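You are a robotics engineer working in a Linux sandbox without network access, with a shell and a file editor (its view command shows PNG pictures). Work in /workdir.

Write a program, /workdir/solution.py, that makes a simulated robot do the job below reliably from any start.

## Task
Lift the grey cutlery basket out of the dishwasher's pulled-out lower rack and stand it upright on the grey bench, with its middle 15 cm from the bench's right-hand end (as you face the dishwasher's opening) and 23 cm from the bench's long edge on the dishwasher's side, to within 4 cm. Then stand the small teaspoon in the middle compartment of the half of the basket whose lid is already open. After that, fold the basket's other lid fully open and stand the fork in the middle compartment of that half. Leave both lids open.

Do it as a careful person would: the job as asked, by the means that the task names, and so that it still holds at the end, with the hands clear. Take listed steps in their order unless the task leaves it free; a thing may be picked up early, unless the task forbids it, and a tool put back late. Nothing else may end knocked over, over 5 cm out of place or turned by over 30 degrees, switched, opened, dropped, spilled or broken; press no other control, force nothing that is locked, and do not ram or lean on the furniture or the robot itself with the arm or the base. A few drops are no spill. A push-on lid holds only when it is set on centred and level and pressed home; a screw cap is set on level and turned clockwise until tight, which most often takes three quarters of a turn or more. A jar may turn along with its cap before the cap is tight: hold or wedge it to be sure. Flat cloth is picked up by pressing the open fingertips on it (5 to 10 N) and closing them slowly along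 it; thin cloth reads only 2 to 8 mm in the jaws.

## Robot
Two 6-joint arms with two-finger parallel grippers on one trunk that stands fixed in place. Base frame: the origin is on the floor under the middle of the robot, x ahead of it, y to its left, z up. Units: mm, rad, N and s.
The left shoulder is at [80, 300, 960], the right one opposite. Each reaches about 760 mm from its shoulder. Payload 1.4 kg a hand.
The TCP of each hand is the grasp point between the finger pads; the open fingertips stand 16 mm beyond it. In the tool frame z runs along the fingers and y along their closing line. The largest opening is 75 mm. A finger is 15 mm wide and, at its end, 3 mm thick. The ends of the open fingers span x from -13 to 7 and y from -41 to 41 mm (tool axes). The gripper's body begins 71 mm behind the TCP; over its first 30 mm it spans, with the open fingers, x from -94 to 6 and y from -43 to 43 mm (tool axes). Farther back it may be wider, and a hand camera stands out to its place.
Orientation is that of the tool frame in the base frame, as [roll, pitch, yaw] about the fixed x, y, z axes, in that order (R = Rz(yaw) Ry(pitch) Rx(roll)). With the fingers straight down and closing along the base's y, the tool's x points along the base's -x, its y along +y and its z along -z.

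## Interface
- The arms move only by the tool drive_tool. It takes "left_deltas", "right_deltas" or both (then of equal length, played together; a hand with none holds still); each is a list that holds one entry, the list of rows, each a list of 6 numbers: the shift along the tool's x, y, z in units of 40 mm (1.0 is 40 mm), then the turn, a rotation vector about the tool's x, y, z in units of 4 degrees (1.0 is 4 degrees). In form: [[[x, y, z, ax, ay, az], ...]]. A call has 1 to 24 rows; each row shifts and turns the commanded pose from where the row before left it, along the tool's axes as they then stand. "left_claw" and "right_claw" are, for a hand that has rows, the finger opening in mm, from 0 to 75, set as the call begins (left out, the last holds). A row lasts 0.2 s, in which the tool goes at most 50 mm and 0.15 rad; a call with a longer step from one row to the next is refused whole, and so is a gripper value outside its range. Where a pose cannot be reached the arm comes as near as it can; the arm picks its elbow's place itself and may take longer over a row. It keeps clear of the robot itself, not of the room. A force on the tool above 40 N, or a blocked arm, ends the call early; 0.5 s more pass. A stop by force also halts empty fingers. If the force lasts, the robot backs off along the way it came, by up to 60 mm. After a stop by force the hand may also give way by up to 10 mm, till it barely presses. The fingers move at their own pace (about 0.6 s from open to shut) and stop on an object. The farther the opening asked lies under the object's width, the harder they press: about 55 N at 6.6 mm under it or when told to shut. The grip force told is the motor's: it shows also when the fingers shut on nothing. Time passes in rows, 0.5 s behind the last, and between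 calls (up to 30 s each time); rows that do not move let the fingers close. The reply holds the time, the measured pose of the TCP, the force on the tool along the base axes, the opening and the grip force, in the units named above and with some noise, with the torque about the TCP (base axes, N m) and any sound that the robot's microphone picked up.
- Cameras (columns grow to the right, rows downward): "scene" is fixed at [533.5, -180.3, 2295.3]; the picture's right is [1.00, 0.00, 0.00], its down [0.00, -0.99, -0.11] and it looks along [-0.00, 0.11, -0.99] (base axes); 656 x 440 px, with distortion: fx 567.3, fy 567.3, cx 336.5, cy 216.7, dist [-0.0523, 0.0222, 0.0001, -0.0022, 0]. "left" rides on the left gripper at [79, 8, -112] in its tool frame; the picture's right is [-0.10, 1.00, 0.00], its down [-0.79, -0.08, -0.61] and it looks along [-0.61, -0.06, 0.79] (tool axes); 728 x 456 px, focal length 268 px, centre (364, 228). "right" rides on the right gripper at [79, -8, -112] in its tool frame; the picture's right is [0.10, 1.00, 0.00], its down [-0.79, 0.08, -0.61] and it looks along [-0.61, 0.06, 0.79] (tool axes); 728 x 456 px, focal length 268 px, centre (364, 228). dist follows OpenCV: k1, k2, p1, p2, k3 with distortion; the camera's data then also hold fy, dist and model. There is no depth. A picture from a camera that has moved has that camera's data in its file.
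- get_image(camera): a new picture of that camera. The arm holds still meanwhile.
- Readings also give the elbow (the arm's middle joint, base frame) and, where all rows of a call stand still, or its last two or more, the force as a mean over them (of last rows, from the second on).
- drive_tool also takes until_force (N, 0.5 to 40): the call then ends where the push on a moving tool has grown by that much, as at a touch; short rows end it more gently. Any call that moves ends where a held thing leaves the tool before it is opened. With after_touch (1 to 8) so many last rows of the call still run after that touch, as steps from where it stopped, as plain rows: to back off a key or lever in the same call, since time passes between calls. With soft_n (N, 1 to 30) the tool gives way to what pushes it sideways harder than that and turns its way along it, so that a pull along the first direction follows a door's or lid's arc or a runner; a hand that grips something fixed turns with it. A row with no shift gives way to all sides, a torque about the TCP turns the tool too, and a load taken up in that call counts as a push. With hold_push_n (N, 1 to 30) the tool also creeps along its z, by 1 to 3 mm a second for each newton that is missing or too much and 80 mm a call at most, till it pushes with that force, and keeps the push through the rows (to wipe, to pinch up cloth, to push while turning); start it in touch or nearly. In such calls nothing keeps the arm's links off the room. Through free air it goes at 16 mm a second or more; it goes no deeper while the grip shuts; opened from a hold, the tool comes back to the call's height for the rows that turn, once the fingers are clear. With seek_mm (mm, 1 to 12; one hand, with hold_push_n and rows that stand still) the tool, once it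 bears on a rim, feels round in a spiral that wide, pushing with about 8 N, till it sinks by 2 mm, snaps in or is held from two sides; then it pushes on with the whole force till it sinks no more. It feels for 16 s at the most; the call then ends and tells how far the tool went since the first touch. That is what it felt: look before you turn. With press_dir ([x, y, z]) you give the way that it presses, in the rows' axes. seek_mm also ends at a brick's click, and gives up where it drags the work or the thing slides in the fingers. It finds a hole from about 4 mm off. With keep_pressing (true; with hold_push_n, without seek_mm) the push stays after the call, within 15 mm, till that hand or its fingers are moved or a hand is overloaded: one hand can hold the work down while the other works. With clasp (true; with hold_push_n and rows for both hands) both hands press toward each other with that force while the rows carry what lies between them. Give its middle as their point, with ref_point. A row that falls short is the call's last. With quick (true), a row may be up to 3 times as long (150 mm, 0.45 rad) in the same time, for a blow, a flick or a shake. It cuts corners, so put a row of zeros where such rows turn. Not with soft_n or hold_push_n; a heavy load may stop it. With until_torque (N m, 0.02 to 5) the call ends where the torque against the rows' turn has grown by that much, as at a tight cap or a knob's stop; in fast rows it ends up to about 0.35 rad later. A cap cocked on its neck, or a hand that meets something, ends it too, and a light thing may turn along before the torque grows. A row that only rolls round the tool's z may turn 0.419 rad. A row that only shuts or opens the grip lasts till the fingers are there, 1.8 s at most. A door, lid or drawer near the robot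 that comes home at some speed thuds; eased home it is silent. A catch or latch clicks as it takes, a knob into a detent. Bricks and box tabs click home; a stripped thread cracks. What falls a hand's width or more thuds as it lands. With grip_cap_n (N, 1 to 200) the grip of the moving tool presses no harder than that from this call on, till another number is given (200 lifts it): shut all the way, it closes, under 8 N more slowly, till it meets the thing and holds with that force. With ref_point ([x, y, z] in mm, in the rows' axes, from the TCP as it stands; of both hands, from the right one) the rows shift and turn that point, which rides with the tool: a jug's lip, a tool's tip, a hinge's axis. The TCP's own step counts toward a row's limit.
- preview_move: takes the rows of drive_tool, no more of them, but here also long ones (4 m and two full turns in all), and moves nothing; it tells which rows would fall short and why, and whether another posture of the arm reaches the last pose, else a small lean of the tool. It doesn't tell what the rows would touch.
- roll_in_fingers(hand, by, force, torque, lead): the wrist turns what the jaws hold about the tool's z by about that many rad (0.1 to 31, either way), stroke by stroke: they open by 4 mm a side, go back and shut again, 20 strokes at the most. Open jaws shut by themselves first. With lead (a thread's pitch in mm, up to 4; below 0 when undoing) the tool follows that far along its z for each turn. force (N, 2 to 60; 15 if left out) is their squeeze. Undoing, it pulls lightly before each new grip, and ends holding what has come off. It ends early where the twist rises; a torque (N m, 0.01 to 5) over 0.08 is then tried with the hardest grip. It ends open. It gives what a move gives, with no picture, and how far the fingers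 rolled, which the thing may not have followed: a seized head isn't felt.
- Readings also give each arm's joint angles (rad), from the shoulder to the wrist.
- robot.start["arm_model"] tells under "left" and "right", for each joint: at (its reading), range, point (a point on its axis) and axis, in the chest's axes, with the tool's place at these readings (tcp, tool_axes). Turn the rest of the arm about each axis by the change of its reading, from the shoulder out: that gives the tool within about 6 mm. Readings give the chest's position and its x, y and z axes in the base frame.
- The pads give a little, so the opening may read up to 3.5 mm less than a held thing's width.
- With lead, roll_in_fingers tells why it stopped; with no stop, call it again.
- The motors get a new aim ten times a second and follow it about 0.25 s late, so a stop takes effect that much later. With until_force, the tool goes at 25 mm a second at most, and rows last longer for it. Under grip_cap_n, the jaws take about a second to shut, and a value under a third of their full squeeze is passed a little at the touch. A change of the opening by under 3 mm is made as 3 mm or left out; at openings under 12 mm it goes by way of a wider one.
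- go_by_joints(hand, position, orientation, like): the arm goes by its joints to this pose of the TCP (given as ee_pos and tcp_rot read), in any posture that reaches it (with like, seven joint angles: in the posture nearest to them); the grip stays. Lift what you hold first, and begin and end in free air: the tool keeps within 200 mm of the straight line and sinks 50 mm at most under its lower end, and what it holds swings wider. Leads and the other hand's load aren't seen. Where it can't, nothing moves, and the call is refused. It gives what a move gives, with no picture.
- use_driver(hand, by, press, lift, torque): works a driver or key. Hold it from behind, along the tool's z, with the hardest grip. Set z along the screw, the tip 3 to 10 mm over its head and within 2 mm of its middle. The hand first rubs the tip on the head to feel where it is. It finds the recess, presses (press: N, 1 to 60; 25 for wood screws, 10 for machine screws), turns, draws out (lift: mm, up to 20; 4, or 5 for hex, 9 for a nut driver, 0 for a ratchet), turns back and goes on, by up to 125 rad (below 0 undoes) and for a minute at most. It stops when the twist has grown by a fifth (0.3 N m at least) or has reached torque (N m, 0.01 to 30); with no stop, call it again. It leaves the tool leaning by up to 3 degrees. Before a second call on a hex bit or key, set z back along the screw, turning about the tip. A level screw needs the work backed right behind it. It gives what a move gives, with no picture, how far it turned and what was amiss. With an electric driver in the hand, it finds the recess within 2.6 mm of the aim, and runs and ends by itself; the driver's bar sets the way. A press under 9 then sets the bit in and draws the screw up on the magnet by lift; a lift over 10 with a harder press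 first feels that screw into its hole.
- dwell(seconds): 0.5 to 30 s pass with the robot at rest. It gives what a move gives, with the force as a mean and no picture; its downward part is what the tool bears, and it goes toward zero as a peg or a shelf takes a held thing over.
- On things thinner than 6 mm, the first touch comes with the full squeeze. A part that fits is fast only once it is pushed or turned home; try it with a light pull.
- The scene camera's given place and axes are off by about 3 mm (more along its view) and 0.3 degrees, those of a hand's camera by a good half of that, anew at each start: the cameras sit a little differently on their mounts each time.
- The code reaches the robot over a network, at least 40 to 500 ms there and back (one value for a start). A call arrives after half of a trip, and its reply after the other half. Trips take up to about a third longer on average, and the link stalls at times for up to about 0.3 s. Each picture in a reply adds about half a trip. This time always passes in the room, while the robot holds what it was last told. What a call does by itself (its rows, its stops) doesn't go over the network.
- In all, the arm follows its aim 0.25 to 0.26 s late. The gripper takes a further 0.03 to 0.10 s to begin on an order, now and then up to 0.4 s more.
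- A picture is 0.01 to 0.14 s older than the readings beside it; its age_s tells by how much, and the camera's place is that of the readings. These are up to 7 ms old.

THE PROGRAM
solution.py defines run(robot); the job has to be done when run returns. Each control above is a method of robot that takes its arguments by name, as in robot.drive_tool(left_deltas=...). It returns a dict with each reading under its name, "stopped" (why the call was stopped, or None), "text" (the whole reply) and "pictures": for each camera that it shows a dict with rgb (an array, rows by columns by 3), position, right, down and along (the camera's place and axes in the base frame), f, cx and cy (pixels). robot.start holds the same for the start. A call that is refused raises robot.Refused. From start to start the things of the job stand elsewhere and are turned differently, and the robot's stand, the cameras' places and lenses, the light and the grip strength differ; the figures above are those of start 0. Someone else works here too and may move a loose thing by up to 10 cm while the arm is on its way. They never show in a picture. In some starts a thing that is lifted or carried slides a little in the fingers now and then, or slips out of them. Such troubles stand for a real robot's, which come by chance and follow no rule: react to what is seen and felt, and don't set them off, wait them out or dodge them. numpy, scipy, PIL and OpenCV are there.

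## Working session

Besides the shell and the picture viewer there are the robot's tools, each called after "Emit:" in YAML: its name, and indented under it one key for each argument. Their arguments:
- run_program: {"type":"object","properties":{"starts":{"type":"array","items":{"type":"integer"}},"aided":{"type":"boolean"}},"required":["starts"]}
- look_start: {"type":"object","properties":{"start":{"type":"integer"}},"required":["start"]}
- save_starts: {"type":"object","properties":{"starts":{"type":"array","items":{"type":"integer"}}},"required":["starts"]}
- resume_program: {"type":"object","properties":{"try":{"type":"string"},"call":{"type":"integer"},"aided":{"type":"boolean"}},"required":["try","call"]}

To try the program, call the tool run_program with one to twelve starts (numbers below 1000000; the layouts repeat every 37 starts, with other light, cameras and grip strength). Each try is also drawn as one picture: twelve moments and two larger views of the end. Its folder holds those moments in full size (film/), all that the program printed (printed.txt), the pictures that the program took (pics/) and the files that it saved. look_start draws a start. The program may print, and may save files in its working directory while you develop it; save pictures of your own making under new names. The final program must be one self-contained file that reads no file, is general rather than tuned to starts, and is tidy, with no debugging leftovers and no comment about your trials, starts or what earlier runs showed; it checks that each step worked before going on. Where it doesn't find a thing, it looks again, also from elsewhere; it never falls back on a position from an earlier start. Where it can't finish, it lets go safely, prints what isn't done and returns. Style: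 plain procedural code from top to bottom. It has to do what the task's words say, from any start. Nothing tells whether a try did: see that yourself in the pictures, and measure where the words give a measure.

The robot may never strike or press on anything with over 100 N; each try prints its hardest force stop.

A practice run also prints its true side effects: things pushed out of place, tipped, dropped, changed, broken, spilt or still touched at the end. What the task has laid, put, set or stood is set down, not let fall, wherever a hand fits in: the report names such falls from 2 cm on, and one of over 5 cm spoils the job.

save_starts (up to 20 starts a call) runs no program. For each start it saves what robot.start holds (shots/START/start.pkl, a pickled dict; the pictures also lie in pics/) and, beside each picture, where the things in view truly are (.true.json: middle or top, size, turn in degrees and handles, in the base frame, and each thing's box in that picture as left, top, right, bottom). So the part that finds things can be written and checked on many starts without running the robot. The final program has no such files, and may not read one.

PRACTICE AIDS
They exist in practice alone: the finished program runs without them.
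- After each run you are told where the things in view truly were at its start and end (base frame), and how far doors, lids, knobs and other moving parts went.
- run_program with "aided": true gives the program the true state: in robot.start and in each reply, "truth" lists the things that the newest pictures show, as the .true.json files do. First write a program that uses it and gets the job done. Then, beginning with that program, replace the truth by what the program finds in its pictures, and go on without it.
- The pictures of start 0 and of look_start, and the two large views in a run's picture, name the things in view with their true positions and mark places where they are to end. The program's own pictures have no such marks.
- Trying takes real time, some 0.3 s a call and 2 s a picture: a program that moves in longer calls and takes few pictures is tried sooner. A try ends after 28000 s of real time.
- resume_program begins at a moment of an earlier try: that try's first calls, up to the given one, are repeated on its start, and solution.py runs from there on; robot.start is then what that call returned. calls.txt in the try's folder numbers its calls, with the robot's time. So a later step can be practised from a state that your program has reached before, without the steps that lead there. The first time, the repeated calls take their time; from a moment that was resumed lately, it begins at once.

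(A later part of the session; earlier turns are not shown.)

```bash
cd /workdir && cat parts/20_vision* parts/25_cutlery*
```

```text
# ---------------------------------------------------------------- pictures

def camera_of(reply, name):
    """A picture with its lens and its pose, whose axes are the picture's right, down and along.

    Its light is the logarithm of its colours, with tint counting more than shade, and NaN where the hand hides the room.
    """
    picture = reply['pictures'][name]
    rgb, axes = np.asarray(picture['rgb'], np.float32), np.array([picture['right'], picture['down'], picture['along']]).T
    lens = np.array([[picture['f'], 0, picture['cx']], [0, picture.get('fy', picture['f']), picture['cy']], [0, 0, 1]])
    light = np.log(cv2.GaussianBlur(rgb, (0, 0), 0.6) + 8)
    return {'name': name, 'rgb': rgb, 'light': 5 * light - 4 * light.mean(2, keepdims=True), 'lens': lens,
            'dist': np.array(picture.get('dist', np.zeros(5)), float), 'pose': pose_of(picture['position'], spin(spin_vector(axes)))}


def project(cam, points):
    local = apply(inv(cam['pose']), points)
    x, y = np.moveaxis(np.clip(local[..., :2] / np.maximum(local[..., 2:], 1e-3), -3, 3), -1, 0)
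    k1, k2, p1, p2, k3 = cam['dist']
    r2 = x * x + y * y
    gain = 1 + r2 * (k1 + r2 * (k2 + r2 * k3))
    bent = [x * gain + 2 * p1 * x * y + p2 * (r2 + 2 * x * x), y * gain + 2 * p2 * x * y + p1 * (r2 + 2 * y * y)]
    return np.stack(bent, -1) * np.diag(cam['lens'])[:2] + cam['lens'][:2, 2]


def rays(cam, pixels):
    flat = cv2.undistortPoints(np.asarray(pixels, float).reshape(-1, 1, 2), cam['lens'], cam['dist'])[:, 0]
    return unit(np.c_[flat, np.ones(len(flat))]) @ cam['pose'][:3, :3].T


def on_level(cam, pixels, height):
    way, eye = rays(cam, pixels), cam['pose'][:3, 3]
    return eye + way * (height - eye[2]) / way[:, 2:]


def sample(image, pixels):
    """The image at a two-dimensional array of pixel places; NaN outside it."""
    return cv2.remap(image, pixels.astype(np.float32), None, cv2.INTER_LINEAR,
                     borderMode=cv2.BORDER_CONSTANT, borderValue=(np.nan,) * 4)


def blank(cam, image, points):
    """Fills the image with NaN where the camera sees the body that the points span."""
    cv2.fillConvexPoly(image, cv2.convexHull(np.int32(project(cam, np.reshape(points, (-1, 3))))), (np.nan,) * 3)


def corners(xs, ys, zs):
    return np.transpose(combinations(xs, ys, zs))


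def hide_hand(cam, tool, opening):
    """Marks the part of a hand camera's picture that shows the hand itself."""
    finger = np.array([[7, -2, 18], [7, 6, 18], [-10, -2, 18], [8, 26, -48], [8, 30, -72], [8, -2, -72], [-95, -2, -55]]) + [0, opening / 2, 0]
    for part in (finger, finger * [1, -1, 1], corners([-95, 10], [-48, 48], [-65, -150])):
        blank(cam, cam['light'], apply(tool, part))


def in_view(cam, pixels):
    return np.isfinite(sample(cam['light'], pixels[None])[0, :, 0])


def edge_misfit(cam):
    """A function that tells how far each straight edge in the picture is from running in given directions."""
    grey = np.uint8(255 * (cam['rgb'].mean(2) / 255) ** 0.7)
    ends = cv2.createLineSegmentDetector().detect(grey)[0][:, 0]
    length = norm(ends[:, :2] - ends[:, 2:], axis=1)
    useful = (length > 18) & in_view(cam, (ends[:, :2] + ends[:, 2:]) / 2)
    ends, length = ends[useful], length[useful]
    first, second = rays(cam, ends[:, :2]), rays(cam, ends[:, 2:])
    normal, middle = unit(np.cross(first, second)), unit(first + second)

    def misfit(directions):
        error = directions @ normal.T / np.sqrt(np.maximum(1 - (directions @ middle.T) ** 2, 0.01))
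        return np.take_along_axis(error, np.abs(error).argmin(-2)[..., None, :], -2)[..., 0, :]
    return misfit, length


def level_directions(cam):
    """Yaws in a quarter turn, and how much straight edge runs along or across each."""
    misfit, length = edge_misfit(cam)
    yaws = np.arange(0, 90, 0.1) * DEG
    return yaws, np.exp(-(misfit(turn(2, -yaws)[:, :2]) / 0.015) ** 2) @ length


def camera_twist(cam, yaws):
    """The small rotation that squares the picture with the room's edges, and its covariance."""
    misfit, length = edge_misfit(cam)
    room = np.vstack([turn(2, -yaw)[:2] for yaw in yaws] + [[0, 0, 1]])
    tries = np.mgrid[-9:10, -9:10, -9:10].reshape(3, -1).T * DEG
    support = np.concatenate([np.exp(-(misfit(room @ spin(part)) / 0.015) ** 2) @ length for part in np.array_split(tries, 20)])
    fit = least_squares(lambda twist: misfit(room @ spin(twist)) * np.sqrt(length) / 0.04, tries[support.argmax()], loss='cauchy')
    return fit.x, inv(fit.jac.T @ fit.jac + np.eye(3))


# ---------------------------------------------------------------- finding the basket and the furniture

def teal_patches(cam):
    """The outlines of the teal things in the picture, as arrays of pixel places; faint or tiny ones are left out."""
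    red, green, blue = cv2.split(np.log(cv2.GaussianBlur(cam['rgb'], (0, 0), 0.7) + 6))
    teal = np.minimum(green, blue + 0.4) - red
    teal = (teal - np.percentile(teal[teal < 0.16], 75)) * (blue < green + 0.34)
    nearby = cv2.dilate(teal, np.ones((5, 5)))
    fine = np.uint8(cv2.resize(teal - np.maximum(0.12, 0.3 * nearby), None, fx=2, fy=2) > 0)
    outlines = [outline[:, 0] for outline in cv2.findContours(fine, cv2.RETR_EXTERNAL, cv2.CHAIN_APPROX_NONE)[0]]
    outlines = [outline for outline in outlines if nearby[outline[:, 1] // 2, outline[:, 0] // 2].mean() > 0.17]
    least = 60 + 0.04 * max(map(cv2.contourArea, outlines), default=0)
    return [outline / 2 - 0.25 for outline in outlines if cv2.contourArea(outline) > least]


def handle_distance(points):
    """Signed distance from points in the basket's frame to its arched handle."""
    x, y, z = np.abs(points[..., 0]), np.abs(points[..., 1]), points[..., 2]
    arch = np.abs(np.maximum(z - BAR_MIDDLE + BAR_BOW * (y / POST) ** 2, y - POST))
    across, through = x - 6.8, np.maximum(arch - 2.3, 131 - z)
    return np.hypot(np.maximum(across, 0), np.maximum(through, 0)) + np.minimum(np.maximum(across, through), 0) - 3.4


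def nearest_to_handle(basket, eyes, ways):
    """For each ray, the point where it comes closest to the handle, in the basket's frame."""
    eyes, ways = apply(inv(basket), eyes)[:, None], (ways @ basket[:3, :3])[:, None]
    depth = np.sum(([0, 0, 180] - eyes) * ways, -1)
    for steps in (np.arange(-130, 131, 4), np.arange(-3, 3.1, 0.75)):
        points = eyes + (depth + steps)[..., None] * ways
        depth = depth + steps[handle_distance(points).argmin(1), None]
    return (eyes + depth[..., None] * ways)[:, 0], depth[:, 0]


def outline_rays(cam, basket, within):
    """For the teal outlines near the handle: eye, ray, outward direction and angle per pixel, one row a point."""
    rows = [np.zeros((0, 10))]
    for outline in teal_patches(cam):
        outward = unit(np.roll(outline, -4, 0) - np.roll(outline, 4, 0) + 1e-6)[:, ::-1] * [-1, 1]
        chosen = np.flatnonzero(in_view(cam, outline + 2 * outward))[::1 + len(outline) // 400]
        if len(chosen) > 20:
            way = rays(cam, outline[chosen])
            eye, beside = np.tile(cam['pose'][:3, 3], (len(way), 1)), rays(cam, (outline + outward)[chosen]) - way
            near = handle_distance(nearest_to_handle(basket, eye, way)[0]) < within
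            rows.append(np.c_[eye, way, unit(beside), norm(beside, axis=1)][near & (near.mean() > 0.3)])
    return np.vstack(rows)


def fit_basket(cam, basket, spread):
    """The basket's pose from the outline of its handle, or None.

    spread tells how far the guess may be off: along the basket's x, y and z, then about them.
    A seventh unknown is by how many pixels the light makes the handle look stouter.
    """
    rows = outline_rays(cam, basket, 2.5 * spread[0] + 10)
    if len(rows) < 60:
        return None
    bar, change, spread = pose_of([0, 0, BAR_MIDDLE]), np.zeros(7), np.r_[spread, 0.4]
    for loose in np.r_[np.geomspace(1.5 * spread[0], 0.3, 24), [0.3] * 6]:
        found = basket @ bar @ pose_of(change[:3], spin(change[3:6])) @ inv(bar)
        points, depth = nearest_to_handle(found, rows[:, :3], rows[:, 3:6])
        pixel = np.abs(depth) * rows[:, 9]
        error = handle_distance(points) - change[6] * pixel
        normal = handle_distance(points[:, None] + 0.3 * np.eye(3)) - handle_distance(points[:, None] - 0.3 * np.eye(3))
        way, outward = rows[:, 3:6] @ found[:3, :3], rows[:, 6:9] @ found[:3, :3]
        normal = unit(normal - way * np.sum(normal * way, 1, keepdims=True) + 1e-9)
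        agrees = np.sum(normal * outward, 1) > 0.6
        slope, scale = np.c_[normal, np.cross(points - bar[:3, 3], normal), pixel], np.hypot(loose, 0.7 * pixel)
        weight = 0.2 * agrees / (scale * (1 + (error / scale / 1.5) ** 2)) ** 2
        stiffness = slope.T @ (slope * weight[:, None]) + np.diag(1 / np.square(spread))
        change = change + np.linalg.solve(stiffness, slope.T @ (weight * error) - change / np.square(spread))
    close = agrees & (np.abs(error) < 0.6 + pixel)
    covered = len(np.unique(points[close, 1] // 10))
    fit_basket.info = close.mean(), change[6], covered, found  #D
    return found if close.mean() > 0.35 and covered > 13 else None


def hinge(basket, half, angle):
    """The frame of the lid of one half (+1 or -1): x runs from the hinge to the tab, z is the lid's upper face."""
    return basket @ upright([half * HINGE[0], 0, HINGE[1]], np.pi * (half < 0)) @ pose_of([0, 0, 0], turn(1, -angle))


def grid_fits(cam, lid, shifts):
    """How well the grid of a lid fits the picture, for each of the shifts in the lid's frame."""
    ribs = [(x, y, 0, 0, 1) for x in (10, 24, 45, 58) for y in np.arange(-97.5, 98, 15)]
    bars = [(x, y, 0, 1, 0) for x in (34.3, 67.3) for y in np.arange(-90, 91, 15)]
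    grid, light = np.array(ribs + bars), cam['light'].mean(2)
    across, along = 4.5 * grid[:, [3, 4, 2]], 4 * grid[:, [4, 3, 2]]
    middle, *round_it = (sample(light, project(cam, apply(lid, grid[:, :3] + shifts[:, None] + step)))
                         for step in (0, across, -across, along, -along))
    change = np.tanh(np.abs(np.array(round_it) - middle) / 0.3)
    return np.nan_to_num(change[:2].min(0) - change[2:].mean(0)).mean(1)


def lid_angle(cam, basket, half):
    """The angle at which the grid of the lid fits the picture best, and how well it fits there."""
    shifts = corners(np.linspace(-3, 3, 5), np.linspace(-4, 4, 7), [0])
    return max((grid_fits(cam, hinge(basket, half, angle), shifts).max(), angle) for angle in np.arange(-2, 92, 0.75) * DEG)[::-1]


def lid_shift(cam, lid):
    """How far a lid that is seen from above lies from the given pose; nothing if its grid does not show clearly."""
    shifts = corners(np.arange(-17, 18), np.arange(-7, 8), np.arange(-18, 19))
    fits = grid_fits(cam, lid, shifts + [0, 0, LID_THICKNESS / 2])
    weights = np.maximum(fits - 0.85 * fits.max(), 0)
    print('lid shift', fits.max(), weights @ shifts / weights.sum(), np.sqrt(weights @ (shifts - weights @ shifts / weights.sum()) ** 2 / weights.sum()))  #D
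    return lid[:3, :3] @ np.average(shifts, 0, weights) if fits.max() > 0.3 else np.zeros(3)


def teal_bars(cam, line, height=0):
    """Poses at which a line of points that runs along y lies on teal, with none beside it or beyond its ends; the best first."""
    teal = np.zeros(cam['rgb'].shape[:2], np.float32)
    for outline in teal_patches(cam):
        cv2.fillPoly(teal, [np.int32(outline * 16)], 1, shift=4)
    pixels = np.argwhere(teal)[:, ::-1]
    if not len(pixels):
        return []
    middle = line[len(line) // 2]
    places = on_level(cam, np.random.default_rng(0).permutation(pixels)[:1500], height + middle[2]) - middle
    poses = upright(places[:, None], np.arange(0, 180, 4) * DEG).reshape(-1, 4, 4)
    points = np.vstack([line, line[::2] + [26, 0, 0], line[::2] - [26, 0, 0], line[[0, -1]] + [[0, -22, 0], [0, 22, 0]]])
    weights = np.r_[np.full(len(line), 1 / len(line)), np.full(len(line) + 1, -1 / len(line)), -0.15, -0.15]
    seen = sample(cv2.GaussianBlur(teal, (0, 0), 1.5), project(cam, apply_each(poses, points)).reshape(len(places), -1, 2))
    fit, bars = np.nan_to_num(seen).reshape(len(poses), -1) @ weights, []
    while fit.max() > 0.35 and len(bars) < 5:
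        best = poses[fit.argmax()]
        same = (norm(poses[:, :3, 3] - best[:3, 3], axis=1) < 100) & (np.abs(poses[:, :3, 0] @ best[:3, 0]) > 0.8)
        bars.append(pose_of(poses[same & (fit > fit.max() - 0.04), :3, 3].mean(0), best[:3, :3]))
        fit[same] = 0
    return bars


def facing(pose, axis, way):
    """The pose, turned half round if need be so that the axis has a part along the way."""
    return pose @ upright([0, 0, 0], np.pi * (pose[:3, axis] @ way < 0))


def find_dishwasher(cam):
    """Poses of the lower rack's grip (y points the way the rack is pulled out) and of the basket behind it."""
    yaws, support = level_directions(cam)
    grips = teal_bars(cam, RACK_GRIP)
    for handle in teal_bars(cam, HANDLE, RACK_FLOOR):
        for grip in grips:
            behind, aside, _ = np.abs(apply(inv(grip), handle[:3, 3]))
            if 100 < behind < 300 and aside < 140 and abs(grip[:3, 0] @ handle[:3, 0]) < 0.5:
                off = (yaws - heading(grip[:, 1]) + np.pi / 4) % (np.pi / 2) - np.pi / 4
                washer = upright(grip[:3, 3], heading(grip[:, 1]) + off[np.argmax(support * (np.abs(off) < 7 * DEG))])
                basket = fit_basket(cam, facing(handle, 0, -handle[:3, 3]), FROM_ABOVE)
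                if basket is not None:
                    return facing(washer, 1, (grip - handle)[:3, 3]), basket
    return None


def find_bench(cam, washer):
    """Pose of the bench top's corner between its right-hand end and its edge on the dishwasher's side.

    x runs along that edge and y across the bench.
    """
    yaws, support = level_directions(cam)
    off = (yaws - heading(washer[:, 0]) + np.pi / 4) % (np.pi / 2) - np.pi / 4
    rgb = cam['rgb'].copy()
    blank(cam, rgb, apply(washer, corners([-315, 315], [-500, 150], [BENCH_TOP, 820])))
    for hand in SIDE:
        blank(cam, rgb, np.array(links(hand, read_joints(hand))[2:4])[:, None] + corners(*[[-45, 45]] * 3))
    x, y = np.meshgrid(np.arange(-1000, 600, 2.0), np.arange(-600, 900, 2.0))
    span, best, corner = BENCH_WIDTH // 2, 60, None
    for _ in range(3):
        peak = off[support.argmax()]
        support = support * (np.abs(off - peak) > 4 * DEG)
        frame = upright(washer[:3, 3] + [0, 0, BENCH_TOP], heading(washer[:, 0]) + peak)
        places = apply(frame, np.stack([x, y, 0 * x], -1))
        front = (np.abs(apply(inv(washer), places)[..., :2] - [0, 260]) < [350, 80]).all(2)
        view = cv2.GaussianBlur(sample(rgb, project(cam, places)), (0, 0), 1)
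        light = np.log(view.mean(2) + 4)
        tint = (view[..., 0] - view[..., 2]) / (view.sum(2) + 12)
        unlike = np.maximum(np.abs(tint - np.nanmedian(tint[front])) / 0.14, (np.nanmedian(light[front]) - light) / 1.8)
        grey = np.clip(1.5 - 2 * unlike, 0, 1)
        end = np.nansum(grey[:, 4:] - grey[:, :-4], 0)
        edge = np.nansum((grey[4:] - grey[:-4])[:, end.argmax():], 1)
        edges = edge[:-span] - edge[span:]
        if min(end.max(), edges.max()) > best:
            best, corner = min(end.max(), edges.max()), frame @ pose_of([x[0, end.argmax() + 2], y[edges.argmax() + 2, 0], 0])
    return corner
# ---------------------------------------------------------------- finding the cutlery

def outline_of(name):
    """Points all round a piece of cutlery, in its own frame, and their outward normals."""
    shape = CUTLERY[name]
    loop = np.vstack([shape, shape[::-1] * [1, -1, 1], shape[:1]])
    run = np.r_[0, np.cumsum(norm(np.diff(loop, axis=0), axis=1))]
    places = np.arange(0, run[-1], 2.5)
    points, ahead = (np.stack([np.interp(places + more, run, column) for column in loop.T], 1) for more in (0, 0.1))
    return points, unit((ahead - points)[:, [1, 0, 2]] * [-1, 1, 0])


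def outline_strength(cam, points, normals, poses, width):
    """For each pose, how well the picture has an edge all along the outline and a calm surface beyond."""
    edge, beside = (project(cam, apply_each(poses, spots)) for spots in (points, points + width * normals))
    inside, outside, beyond = (sample(cam['light'], edge + out * (beside - edge)) for out in (-1, 1, 3))
    shading = outside - beyond
    signs = np.nan_to_num(np.tanh(norm(inside - outside - 0.8 * shading, axis=2)) - np.tanh(norm(shading, axis=2)))
    headward = points[:, 0] > np.percentile(points[:, 0], 58)
    parts = np.array([np.average(signs, 1, 1e-6 + (1 + 3 * normals[:, 0] ** 2) * (side * points[:, 1] > 0) * end)
                      for side in (1, -1) for end in (headward, ~headward)])
    return parts.mean(0) - 0.7 * parts.std(0)


def fit_outline(cam, points, normals, pose, spread):
    """The pose near a guess at which the outline fits best, and its strength; spread is in the pose's axes."""
    pixel = norm(pose[:3, 3] - cam['pose'][:3, 3]) / cam['lens'][0, 0]
    random, middle, deviation = np.random.default_rng(0), np.zeros(6), np.diag(spread)
    for width in np.geomspace(max(2.6, pixel), np.clip(2 * pixel, 1, max(1.65, pixel)), 9):
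        tries = middle + random.normal(size=(400, 6)) @ deviation
        strength = outline_strength(cam, points, normals, pose @ pose_of(tries[:, :3], spin(tries[:, 3:])), width)
        best = tries[np.argsort(0.002 * np.square(tries / spread).sum(1) - strength)[:30]]
        middle, deviation = best.mean(0), np.linalg.cholesky(np.cov(best.T) + np.diag(np.square(spread)) * 1e-4).T
    pose = pose @ pose_of(middle[:3], spin(middle[3:]))
    return pose, outline_strength(cam, points, normals, pose[None], width)[0]


def track_piece(cam, name, pose, pivot, spread):
    """Like fit_outline, for as much of a piece as is in view; spread is about a pivot in the piece's frame."""
    points, normals = outline_of(name)
    seen = in_view(cam, project(cam, apply(pose, points + 5 * normals))) & in_view(cam, project(cam, apply(pose, points + [6, 0, 0])))
    if seen.sum() < 30:
        return pose, 0
    found, strength = fit_outline(cam, points[seen] - pivot, normals[seen], pose @ pose_of(pivot), spread)
    return found @ pose_of(-pivot), strength


def within_bench(places):
    """How far each place is inside the bench's edges."""
    along, across = np.moveaxis(apply(inv(WORLD['bench']), places)[..., :2], -1, 0)
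    return np.min([along, across, BENCH_WIDTH - across], 0)


def bare_bench(cam, places):
    """Whether each place is on the bench top and not hidden from the camera by the robot, the dishwasher or the basket."""
    eye, bare = cam['pose'][:3, 3], within_bench(places) > 2
    inverses, sizes = around_basket(cam['name'], 'bench', *CUTLERY)
    body, size = box(WORLD['basket'], (-90, 90), (-120, 120), (0, 135))
    for inverse, size in zip([*inverses, inv(body)], [*sizes, size]):
        size, start, way = size + 8, apply(inverse, eye), (places[::3, ::3] - eye) @ inverse[:3, :3].T + 1e-6
        enter, leave = np.sort([(-size - start) / way, (size - start) / way], 0)
        passes = np.maximum(enter.max(-1), 0) > np.minimum(leave.min(-1), 1)
        bare &= np.kron(passes, np.ones((3, 3), bool))[:len(places), :len(places)]
    return bare


def find_cutlery(cam, centre, reach, height_doubt):
    """(merit, name, pose) of what looks like a fork or a teaspoon within reach of a place, the likeliest first."""
    step = 2.0
    span = np.arange(-reach - 120, reach + 120, step)
    places = np.stack([*np.meshgrid(span + centre[0], span + centre[1]), np.full((len(span), len(span)), BENCH_TOP)], -1)
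    view = sample(cam['light'], project(cam, places + [0, 0, 7]))
    known = np.isfinite(view).all(2) & bare_bench(cam, places)
    if not known.any():
        return []
    view[~known] = np.median(view[known], 0)
    ground = cv2.medianBlur(np.uint8(np.clip(view * 36, 0, 255)), 25) / 36
    odd = np.float32(np.tanh(norm(view - ground, axis=2) / 0.8) * known)
    allowed = known & (norm(places[..., :2] - centre[:2], axis=2) < reach) & (within_bench(places) > 20)
    finds = []
    for name in CUTLERY:
        matches, tried = [], []
        for yaw in np.arange(0, 360, 4) * DEG:
            body = np.zeros((115, 115), np.uint8)
            cv2.fillPoly(body, [np.int32(((outline_of(name)[0] @ turn(2, yaw).T)[:, :2] / step + 57) * 16)], 1, shift=4)
            ring = cv2.dilate(body, np.ones((11, 11))) - cv2.dilate(body, np.ones((3, 3)))
            score = cv2.filter2D(odd, -1, np.float32(body / body.sum() - 1.5 * ring / ring.sum())) * allowed
            matches.append((score.max(), places.reshape(-1, 3)[score.argmax()], yaw))
        for score, place, yaw in sorted(matches, key=lambda match: -match[0]):
            if len(tried) < 6 and score > 0.08 and all(norm(place - p) > 40 or abs(np.cos(yaw - y)) < 0.9 for p, y in tried):
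                tried.append((place, yaw))
                for way in (yaw, yaw + np.pi):
                    pose, strength = fit_outline(cam, *outline_of(name), upright(place, way), [8, 3, height_doubt, 1e-3, 1e-3, 0.05])
                    finds.append((strength * (1.15 if name == 'fork' else 1), name, pose))
                    if strength < 0.03:
                        break
    distinct = []
    for find in sorted(finds, key=lambda find: -find[0]):
        if all((np.abs(apply(inv(pose), find[2][:3, 3])[:2]) > [90, 20]).any() for _, _, pose in distinct):
            distinct.append(find)
    return distinct
```

```bash
cd /workdir && cat parts/30_planning* parts/40_motion*
```

```text
# ---------------------------------------------------------------- keeping clear of things

def box(pose, xs, ys, zs):
    spans = np.array([xs, ys, zs], float)
    return pose @ pose_of(spans.mean(1)), np.ptp(spans, axis=1) / 2


def supposing(changes, function, *args):
    """What the function would give if the room were so changed."""
    real = dict(WORLD)
    WORLD.update(changes)
    try:
        return function(*args)
    finally:
        WORLD.update(real)


def obstacles(hand, skip=()):
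    """Boxes round all that this hand's arm must not meet, but for the named things."""
    base = np.eye(4)
    things = {'robot': [box(base, (-80, 162), (-432, 432), (793, 856)), box(base, (-40, 40), (-40, 40), (856, 2000))]
              + [box(base, (12, 108), (y - 48, y + 48), (856, 925)) for y in (-300, 300)]}
    for beside in set(SIDE) - {hand}:
        tool, shoulder, elbow, wrist = links(beside, read_joints(beside) + ARM[beside]['offset'])[:4]
        things['arm', beside] = [box(tool, (-100, 100), (-62, 62), (-240, 16))]
        for a, b in ((shoulder, elbow), (elbow, wrist)):
            along = turn(2, heading(b - a)) @ turn(1, np.arccos(unit(b - a)[2]))
            things['arm', beside].append(box(pose_of(a, along), (-60, 60), (-45, 45), (-45, norm(b - a) + 45)))
    if 'bench' in WORLD:
        washer = WORLD['washer']
        things['bench'] = [box(WORLD['bench'], (0, 1700), (0, BENCH_WIDTH), (-100, 0))]
        things['washer'] = [box(washer, (-300, 300), (-500, 138), (BENCH_TOP, 790)), box(washer, (-275, 275), (-500, 110), (790, 835)),
                            box(washer, (-305, 305), (-1100, -478), (0, 1650)), box(washer, (-95, 95), (-15, 12), (950, 1032))]
        things['rack'] = [box(washer, (-260, 260), (-500, 8), (835, 980))]
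    if 'basket' in WORLD:
        basket = WORLD['basket']
        things['basket'] = [box(basket, (-3, 3), (-113, 113), (0, 120)), box(basket, (-13, 13), (-113, 113), (120, 131))]
        things['bar'] = [box(basket, (-10, 10), (-45, 45), (205, 219))]
        for half in (1, -1):
            things['basket'] += [box(basket, (half * 76, half * 81), (-113, 113), (0, 128)),
                                 box(basket, (-81, 81), (half * 28, half * 113), (0, 90)),
                                 box(basket, (-81, 81), (half * 108, half * 113), (90, 128)),
                                 box(basket, (-10, 10), (half * 100, half * 113), (128, 207))]
            things['bar'].append(box(basket, (-10, 10), (half * 45, half * 100), (196, 216)))
            lid = hinge(basket, half, WORLD['lids'][half])
            things['basket'] += [box(lid, (0, LID_WIDTH), (-99, 99), (-3, 3)), box(lid, (LID_WIDTH, TAB_END), (-20, 20), (-3, 3))]
    for name, pose in WORLD['lying'].items():
        things[name] = [box(pose, CUTLERY[name][[0, -1], 0], (-14, 14), (0, CUTLERY[name][:, 2].max()))]
    for name, half in WORLD['standing'].items():
        things[name] = [box(WORLD['basket'], (half * 10, half * 110), (-60, 60), (90, np.ptp(CUTLERY[name][:, 0])))]
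    boxes = [one for name, group in things.items() if name not in skip for one in group]
    return inv(np.array([pose for pose, _ in boxes])), np.array([size for _, size in boxes])


def around_basket(hand, *more):
    return obstacles(hand, skip=('basket', 'bar', *WORLD['standing'], *more))


def hand_balls(claw):
    """Balls (x, y, z, radius) in the tool frame that stand for the hand; those of the fingertips come first."""
    fin = [(5, 14), (-8, 14), (5, 5), (-15, 5), (5, -5), (-25, -5), (5, -15), (-35, -15), (5, -25), (-20, -25), (-46, -25),
           (5, -35), (-57, -35), (5, -45), (-30, -45), (-72, -45), (4, -55), (-20, -55), (-45, -55), (-70, -55), (-91, -55)]
    balls = [(x, side * (claw / 2 + 2 + face * 0.3 * (14 - z)), z, 2) for x, z in fin for side in (1, -1) for face in (0, 1)]
    balls += [(x, y, -73, 12) for x in (-6, -32, -58, -84) for y in (-34, -11, 11, 34)]
    balls += [(-44, 0, z, 31) for z in (-105, -135, -165)]
    return np.array(balls + [(x, 0, -112, 12) for x in (0, 20, 40, 60)] + [(87, 0, -114, 22)], float)


def balls_of(name):
    """Balls on the basket's walls and floor or along a piece's edge, in its own frame."""
    if name in CUTLERY:
        return np.array([(*point, 1.5) for point in outline_of(name)[0][::3]])
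    ring = [(x, y) for x in (-76, 76) for y in (-108, -54, 0, 54, 108)] + [(x, y) for x in (-25, 25) for y in (-108, 108)]
    floor = [(x, y, 5, 5) for x in (-25, 25) for y in (-54, 0, 54)]
    return np.array([(x, y, z, 5) for x, y in ring for z in (5, 70, 123)] + floor, float)


def carried(name, grip):
    """A thing's balls as seen from the tool that grips it so."""
    balls = balls_of(name)
    return np.c_[apply(inv(grip), balls[:, :3]), balls[:, 3]]


def arm_balls(hand, q, claw, load):
    """Centres and radii of balls round the hand, its load and the arm, for joint angles of shape (n, 6)."""
    tool, shoulder, elbow, wrist, knuckle, motor = links(hand, q)
    local = np.vstack([hand_balls(claw), load])
    centres = apply_each(tool, local[:, :3])
    limbs = [(knuckle + 70 * motor, 38), (wrist + 50 * motor, 35), (wrist, 42), (elbow, 55), ((shoulder + elbow) / 2, 40)]
    limbs += [(elbow + part * (wrist - elbow), 38) for part in (0.2, 0.4, 0.6, 0.8)]
    return np.concatenate([centres, np.stack([c for c, _ in limbs], 1)], 1), np.r_[local[:, 3], [r for _, r in limbs]]


def box_distance(boxes, points):
    """Signed distance from each point to the nearest box."""
    flat, nearest = points.reshape(-1, 3).T.astype(np.float32), np.inf
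    for inverse, size in zip(*map(np.float32, boxes)):
        over = np.abs(inverse[:3, :3] @ flat + inverse[:3, 3:]) - size[:, None]
        nearest = np.minimum(nearest, np.sqrt(np.square(np.maximum(over, 0)).sum(0)) + np.minimum(over.max(0), 0))
    return nearest.reshape(points.shape[:-1])


def room_to_stand(name, poses):
    """The room round a thing in each of these poses on the bench, toward other things and toward the bench's edges."""
    balls = balls_of(name)
    points = apply_each(poses, balls[:, :3])
    boxes = around_basket(None, 'bench') if name == 'basket' else obstacles(None, skip=('bench', name))
    return np.minimum(box_distance(boxes, points) - balls[:, 3], within_bench(points)).min(1)


def clearance(hand, q, boxes, claw, load=NO_LOAD, tips=True):
    """The room that the arm has at each set of joint angles, toward the boxes and toward its own links."""
    centres, radii = arm_balls(hand, q + ARM[hand]['offset'], claw, load)
    gaps = (box_distance(boxes, centres) - radii)[:, 0 if tips else 16:].min(1)
    shoulder, elbow, wrist = links(hand, q + ARM[hand]['offset'])[1:4]
    outlying = np.r_[0, len(hand_balls(claw)) - 1 + np.arange(len(load) + 1)]
    for a, b in ((shoulder - [0, 0, 60], elbow), (elbow, wrist)):
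        offset, limb = centres[:, outlying] - a[:, None], (b - a)[:, None]
        part = np.clip((offset * limb).sum(2) / np.square(limb).sum(2), 0, 1)[..., None]
        gaps = np.minimum(gaps, (norm(offset - part * limb, axis=2) - radii[outlying] - 35).min(1))
    outward = np.sum((links(hand, q)[4] - shoulder) * turn(2, SIDE[hand] * q[:, 0])[:, :, 0], 1)
    return np.minimum(gaps, outward - 10)


def joint_room(q):
    """How far the nearest joint is from its limit, or the elbow from being straight."""
    return np.nan_to_num(np.minimum(np.minimum(q - JOINT_LOW, JOINT_HIGH - q).min(-1), q[..., 2] - 0.42), nan=-1)


def ease(hand, poses, boxes, claw, load=NO_LOAD, tips=True):
    """A mark in mm for each of n ways through k tool poses, shape (n, k, 4, 4); above zero it can be done."""
    q = joints_to_reach(hand, poses)
    spare_reach = np.nan_to_num(516 * (1 - np.cos(q[..., 2] / 2 - 0.12)))
    marks = np.minimum(200 * (joint_room(q) - 1.5 * DEG), 1.3 * spare_reach - 3).min(1)
    able = marks > -5
    if able.any():
        gaps = clearance(hand, q[able].reshape(-1, 6), boxes, claw, load, tips)
        marks[able] = np.minimum(marks[able], gaps.reshape(able.sum(), -1).min(1))
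    return marks - 50 * ~able


def whim(count):
    """Random additions to marks, which grow with each setback so that a choice that failed is not made for ever."""
    return np.random.default_rng(WORLD['setbacks']).normal(size=count) * min(2 * WORLD['setbacks'], 6)


def search(rate, low, high, spread, count, rounds):
    """The mark and the poses of the best try between the bounds; each round scatters new tries round the best ones.

    rate is given the tries and whether they are the first, and gives their worth, their marks and their poses.
    """
    random = np.random.default_rng(0)
    tries = random.uniform(low, high, (count, len(low)))
    for done in range(rounds + 1):
        worth, marks, poses = rate(tries, done == 0)
        best = np.argsort(-worth)[:8]
        scatter = random.normal(size=(12, 8, len(low))) * np.linspace(0, 0.8 ** done, 12)[:, None, None] * spread
        tries = np.clip(tries[best] + scatter, low, high).reshape(-1, len(low))
    return marks[best[0]], poses[best[0]]


def joint_way(start, end, step):
    """Joint angles from start to end, the end included, so close that the tool moves by about step between them."""
    count = int(np.abs(end - start) @ [400, 350, 300, 200, 150, 60] / step) + 1
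    return np.linspace(start, end, count + 1)[1:]


def route(hand, start, goal):
    """Sets of joint angles that lead to the goal through free air, or None."""
    boxes, claw, load = obstacles(hand), ARM[hand]['claw'], ARM[hand]['load']
    ends, widening = np.array([start, goal]), 50 / (1 + WORLD['setbacks'] / 2)
    end_gaps = clearance(hand, ends, boxes, claw, load)
    random, trees = np.random.default_rng(WORLD['setbacks']), ([[start]], [[goal]])

    def free(a, b, room=30):
        q = joint_way(a, b, 6)[::-1]
        needed = np.minimum(room, (end_gaps - 3 + widening * norm(q[:, None] - ends, axis=2)).min(1))
        checked = np.flatnonzero((np.arange(len(q)) % 4 == 0) | (needed < 20))
        return all((clearance(hand, q[part], boxes, claw, load) > needed[part]).all() for part in (checked[k::4] for k in range(4)) if len(part))

    def straightened(way):
        if len(way) < 3:
            return way
        skip = next(k for k in range(len(way) - 1, 0, -1) if k == 1 or free(way[0], way[k]))
        return way[:1] + straightened(way[skip:])

    def tightened(way):
        way = np.concatenate([way[:1]] + [[(a + b) / 2, b] for a, b in zip(way, way[1:])])
        for k in list(range(1, len(way) - 1)) * 25:
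            via = way[k] + ((way[k - 1] + way[k + 1]) / 2 - way[k]) * (random.random(6) < 0.6) * random.uniform(0.5, 1.3)
            if free(way[k - 1], via, 42) and free(via, way[k + 1], 42):
                way[k] = via
        return list(way[1:])

    if free(start, goal):
        return [goal]
    for k in range(800):
        own, opposite = trees[k % 2], trees[1 - k % 2]
        way = own[-1 if random.random() < 0.5 else random.integers(len(own))]
        vias = np.clip(way[-1] + random.normal(size=(16, 6)) * random.uniform(0.05, 0.35), JOINT_LOW + 3 * DEG, JOINT_HIGH - 3 * DEG)
        worth = np.minimum(clearance(hand, vias, boxes, claw, load), 70) - 30 * norm(vias - opposite[0][0], axis=1)
        via = vias[np.argmax(worth - 1000 * (joint_room(vias) < 0))]
        if free(way[-1], via):
            own.append(way + [via])
            for onward in (opposite[0], min(opposite, key=lambda other_way: norm(other_way[-1] - via))):
                if free(via, onward[-1]):
                    return tightened(straightened((own[-1] + onward[::-1])[::1 - 2 * (k % 2)]))
    return None
# ---------------------------------------------------------------- moving

def read_pose(hand):
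    return pose_of(NOW[hand + '_ee_pos'], Rotation.from_euler('xyz', NOW[hand + '_tcp_rot']).as_matrix())


def read_joints(hand):
    q = joints_for(hand, read_pose(hand))
    return q if np.isfinite(q).all() else np.delete(NOW[hand + '_joint angles'], 2)


def true_tool(hand, q):
    return tool_at(hand, q + ARM[hand]['offset'])


def joints_to_reach(hand, poses):
    return joints_for(hand, poses) - ARM[hand]['offset']


def tool_now(hand):
    return true_tool(hand, read_joints(hand))


def tool_aimed(hand):
    return true_tool(hand, ARM[hand]['aim'])


def rest_where_it_is(hand):
    ARM[hand].update(sent=read_pose(hand), aim=read_joints(hand), bias=np.zeros(6), lean=np.zeros(6))


def drive(hand, way, claw=None, **options):
    """Plays sets of joint angles as rows, with allowances for sag and friction."""
    arm = ARM[hand]
    if claw is not None:
        arm['claw'], options[hand + '_claw'] = claw, float(claw)
    rows = []
    for q in way:
        arm['lean'] = np.where(np.abs(q - arm['aim']) > 0.001, np.sign(q - arm['aim']), arm['lean'])
        command = np.clip(q + arm['bias'] + FRICTION * arm['lean'], JOINT_LOW + 0.002, JOINT_HIGH - 0.002)
        for pose in between(arm['sent'], tool_at(hand, command), 45, 0.14):
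            move = inv(arm['sent']) @ pose
            rows.append(np.r_[move[:3, 3] / 40, spin_vector(move[:3, :3]) / (4 * DEG)].tolist())
            arm['sent'] = pose
        arm['aim'] = q
    for first in range(0, len(rows), 24):
        NOW.update(WORLD['robot'].drive_tool(**{hand + '_deltas': [rows[first:first + 24]]}, **options))
        if NOW['stopped'] or 'out of reach' in NOW['text']:
            rest_where_it_is(hand)
            arm['trail'] += list(way[:norm(way - arm['aim'], axis=1).argmin()])
            if NOW['stopped']:
                raise Setback('the %s arm was %s' % (hand, NOW['stopped']))
            raise OutOfReach('the %s arm falls short' % hand)
    arm['trail'] += list(way)


def apart(first, second, lever):
    """How far two poses differ; a turn counts as much as it moves the lever's end."""
    miss = inv(first) @ second
    return max(norm(miss[:3, 3]), lever * norm(spin_vector(miss[:3, :3])))


def settle(hand, within):
    """Leads the soft arm on till its readings are at the aim, unless it presses on something."""
    arm = ARM[hand]
    for _ in range(4):
        if apart(tool_aimed(hand), tool_now(hand), 100) < within or norm(NOW[hand + '_force']) > 22:
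            return
        error = arm['aim'] - read_joints(hand)
        arm['lean'] = np.where(np.abs(error) > 0.0015, np.sign(error), arm['lean'])
        arm['bias'] = np.clip(arm['bias'] + 0.9 * error, -0.1, 0.1)
        drive(hand, [arm['aim']])


def glide(hand, poses, step=25.0, within=2.0, claw=None):
    """Moves the tool in straight lines through the poses."""
    stops = [tool_aimed(hand)] + list(np.reshape(poses, (-1, 4, 4)))
    way = joints_to_reach(hand, np.concatenate([between(a, b, step) for a, b in zip(stops, stops[1:])]))
    if not np.isfinite(way).all() or (way < JOINT_LOW - 0.03).any() or (way > JOINT_HIGH + 0.03).any():
        raise OutOfReach('the %s arm cannot follow the line' % hand)
    drive(hand, way, claw)
    if within:
        settle(hand, within)


def travel(hand, goal, within=3.0, claw=None):
    """Goes through free air to a tool pose or to a set of joint angles."""
    goal = goal if np.ndim(goal) == 1 else joints_to_reach(hand, goal)
    vias = route(hand, ARM[hand]['aim'], goal) if np.isfinite(goal).all() else None
    if vias is None:
        raise Setback('the %s arm finds no free way' % hand)
    stops = [ARM[hand]['aim']] + vias
    if not ARM[hand]['holds']:
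        ARM[hand]['trail'] = stops[:1]
    drive(hand, np.concatenate([joint_way(a, b, 55) for a, b in zip(stops, stops[1:])]), claw)
    if apart(ARM[hand]['sent'], read_pose(hand), 400) > 18:
        rest_where_it_is(hand)
        raise Setback('the %s arm has not come where it was sent' % hand)
    if within:
        settle(hand, within)


def set_claw(hand, claw, **options):
    drive(hand, [ARM[hand]['aim']] * 3, claw, **options)
    return NOW[hand + '_opening']


def park(hand):
    parked = PARKED - [WORLD['aside'], 0, 0, 0, 0, 0]
    if np.abs(ARM[hand]['aim'] - parked).max() > 0.02:
        travel(hand, parked, within=None)
        ARM[hand]['trail'] = []


def lag(hand):
    """How far the tool stays above its aim."""
    return tool_now(hand)[2, 3] - tool_aimed(hand)[2, 3]


def sink_to_touch(hand, most, expected=np.inf, firmly=5.0):
    """Lowers the hand till it no longer follows its aim and a push from below is felt.

    At first, and well above the height at which the tool is expected to stop, it may be only friction that holds it.
    """
    likely, force = min(tool_now(hand)[2, 3] - 4, expected + 7), NOW[hand + '_force'][2]
    for _ in range(int(most / 4)):
        before = lag(hand)
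        glide(hand, shifted(tool_aimed(hand), [0, 0, -4]), within=None)
        felt = tool_now(hand)[2, 3] < likely and NOW[hand + '_force'][2] > 2.6
        if lag(hand) > (min(max(firmly, before + 2.6), 3 * firmly + 1) if felt else 18) or NOW[hand + '_force'][2] > force + 15:
            return
    raise Setback('the %s hand meets nothing below it' % hand)


def check_grip(hand, name, fresh=False):
    """Gives the step up if the jaws are not as wide as the thing.

    Freshly taken cutlery that has rolled onto its edge is put up with only after several setbacks.
    """
    least, most = (8, 26) if name == 'basket' else (ON_EDGE if fresh and WORLD['setbacks'] < 5 else EMPTY, 18)
    if not least < NOW[hand + '_opening'] < most:
        raise Setback('the %s hand does not hold the %s: it is %.1f mm open' % (hand, name, NOW[hand + '_opening']))


def note_hold(hand, name, grip):
    """Notes what the hand holds, and how: grip is the tool's pose in the thing's frame."""
    ARM[hand].update(holds=name, grip=grip, load=carried(name, grip))


def take_hold(hand, name, grip):
    set_claw(hand, 0)
    check_grip(hand, name, fresh=True)
    note_hold(hand, name, grip)
    ARM[hand].update(approach=ARM[hand]['trail'], trail=[ARM[hand]['aim']])


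def let_go(hand, claw):
    """Stops pressing, then opens the hand."""
    ARM[hand].update(aim=read_joints(hand), lean=np.zeros(6))
    drive(hand, [ARM[hand]['aim']] * 2)
    ARM[hand].update(holds=None, load=NO_LOAD, trail=[])
    set_claw(hand, claw)


def held_pose(hand):
    return tool_now(hand) @ inv(ARM[hand]['grip'])


def retrace(hand, keep):
    """Takes the arm back along its trail, of which so many places are kept; it joins the trail where that first came near."""
    trail = ARM[hand]['trail']
    if keep < len(trail):
        away = np.array([apart(tool_at(hand, q), read_pose(hand), 100) for q in trail[keep:]])
        drive(hand, trail[keep - 1:keep + np.argmax(away < away.min() + 10)][::-1])
        ARM[hand]['trail'] = trail[:keep]


def come_free(hand):
    """Puts back what the hand still holds, and draws the hand back till it has room."""
    arm, stopped = ARM[hand], NOW.get('stopped')
    if arm['holds'] and set_claw(hand, 0) > EMPTY:
        heights = tool_at(hand, np.array(arm['trail']))[:, 2, 3]
        retrace(hand, np.argmax(heights >= min(heights[0] + 35, heights.max())) + 1)
        sink_to_touch(hand, 90, heights[0])
        let_go(hand, 45)
        arm['trail'] = arm['approach']
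    arm.update(holds=None, load=NO_LOAD)
    if arm['claw'] == 0 and NOW[hand + '_opening'] > EMPTY:
        set_claw(hand, 45)
    if arm['trail']:
        trail = np.array(arm['trail'] + [arm['aim']])
        gaps = clearance(hand, trail, obstacles(hand), max(arm['claw'], 28))
        if gaps[-1] < 10 and arm['claw'] < 28:
            set_claw(hand, 28)
        away = norm(tool_at(hand, trail)[:, :3, 3] - read_pose(hand)[:3, 3], axis=1) >= 30 * bool(stopped)
        roomy = np.flatnonzero(away & (gaps > 25))
        retrace(hand, roomy[-1] + 1 if len(roomy) else gaps.argmax() + 1)
    arm['trail'] = []


def other(hand):
    return 'left' if hand == 'right' else 'right'
```

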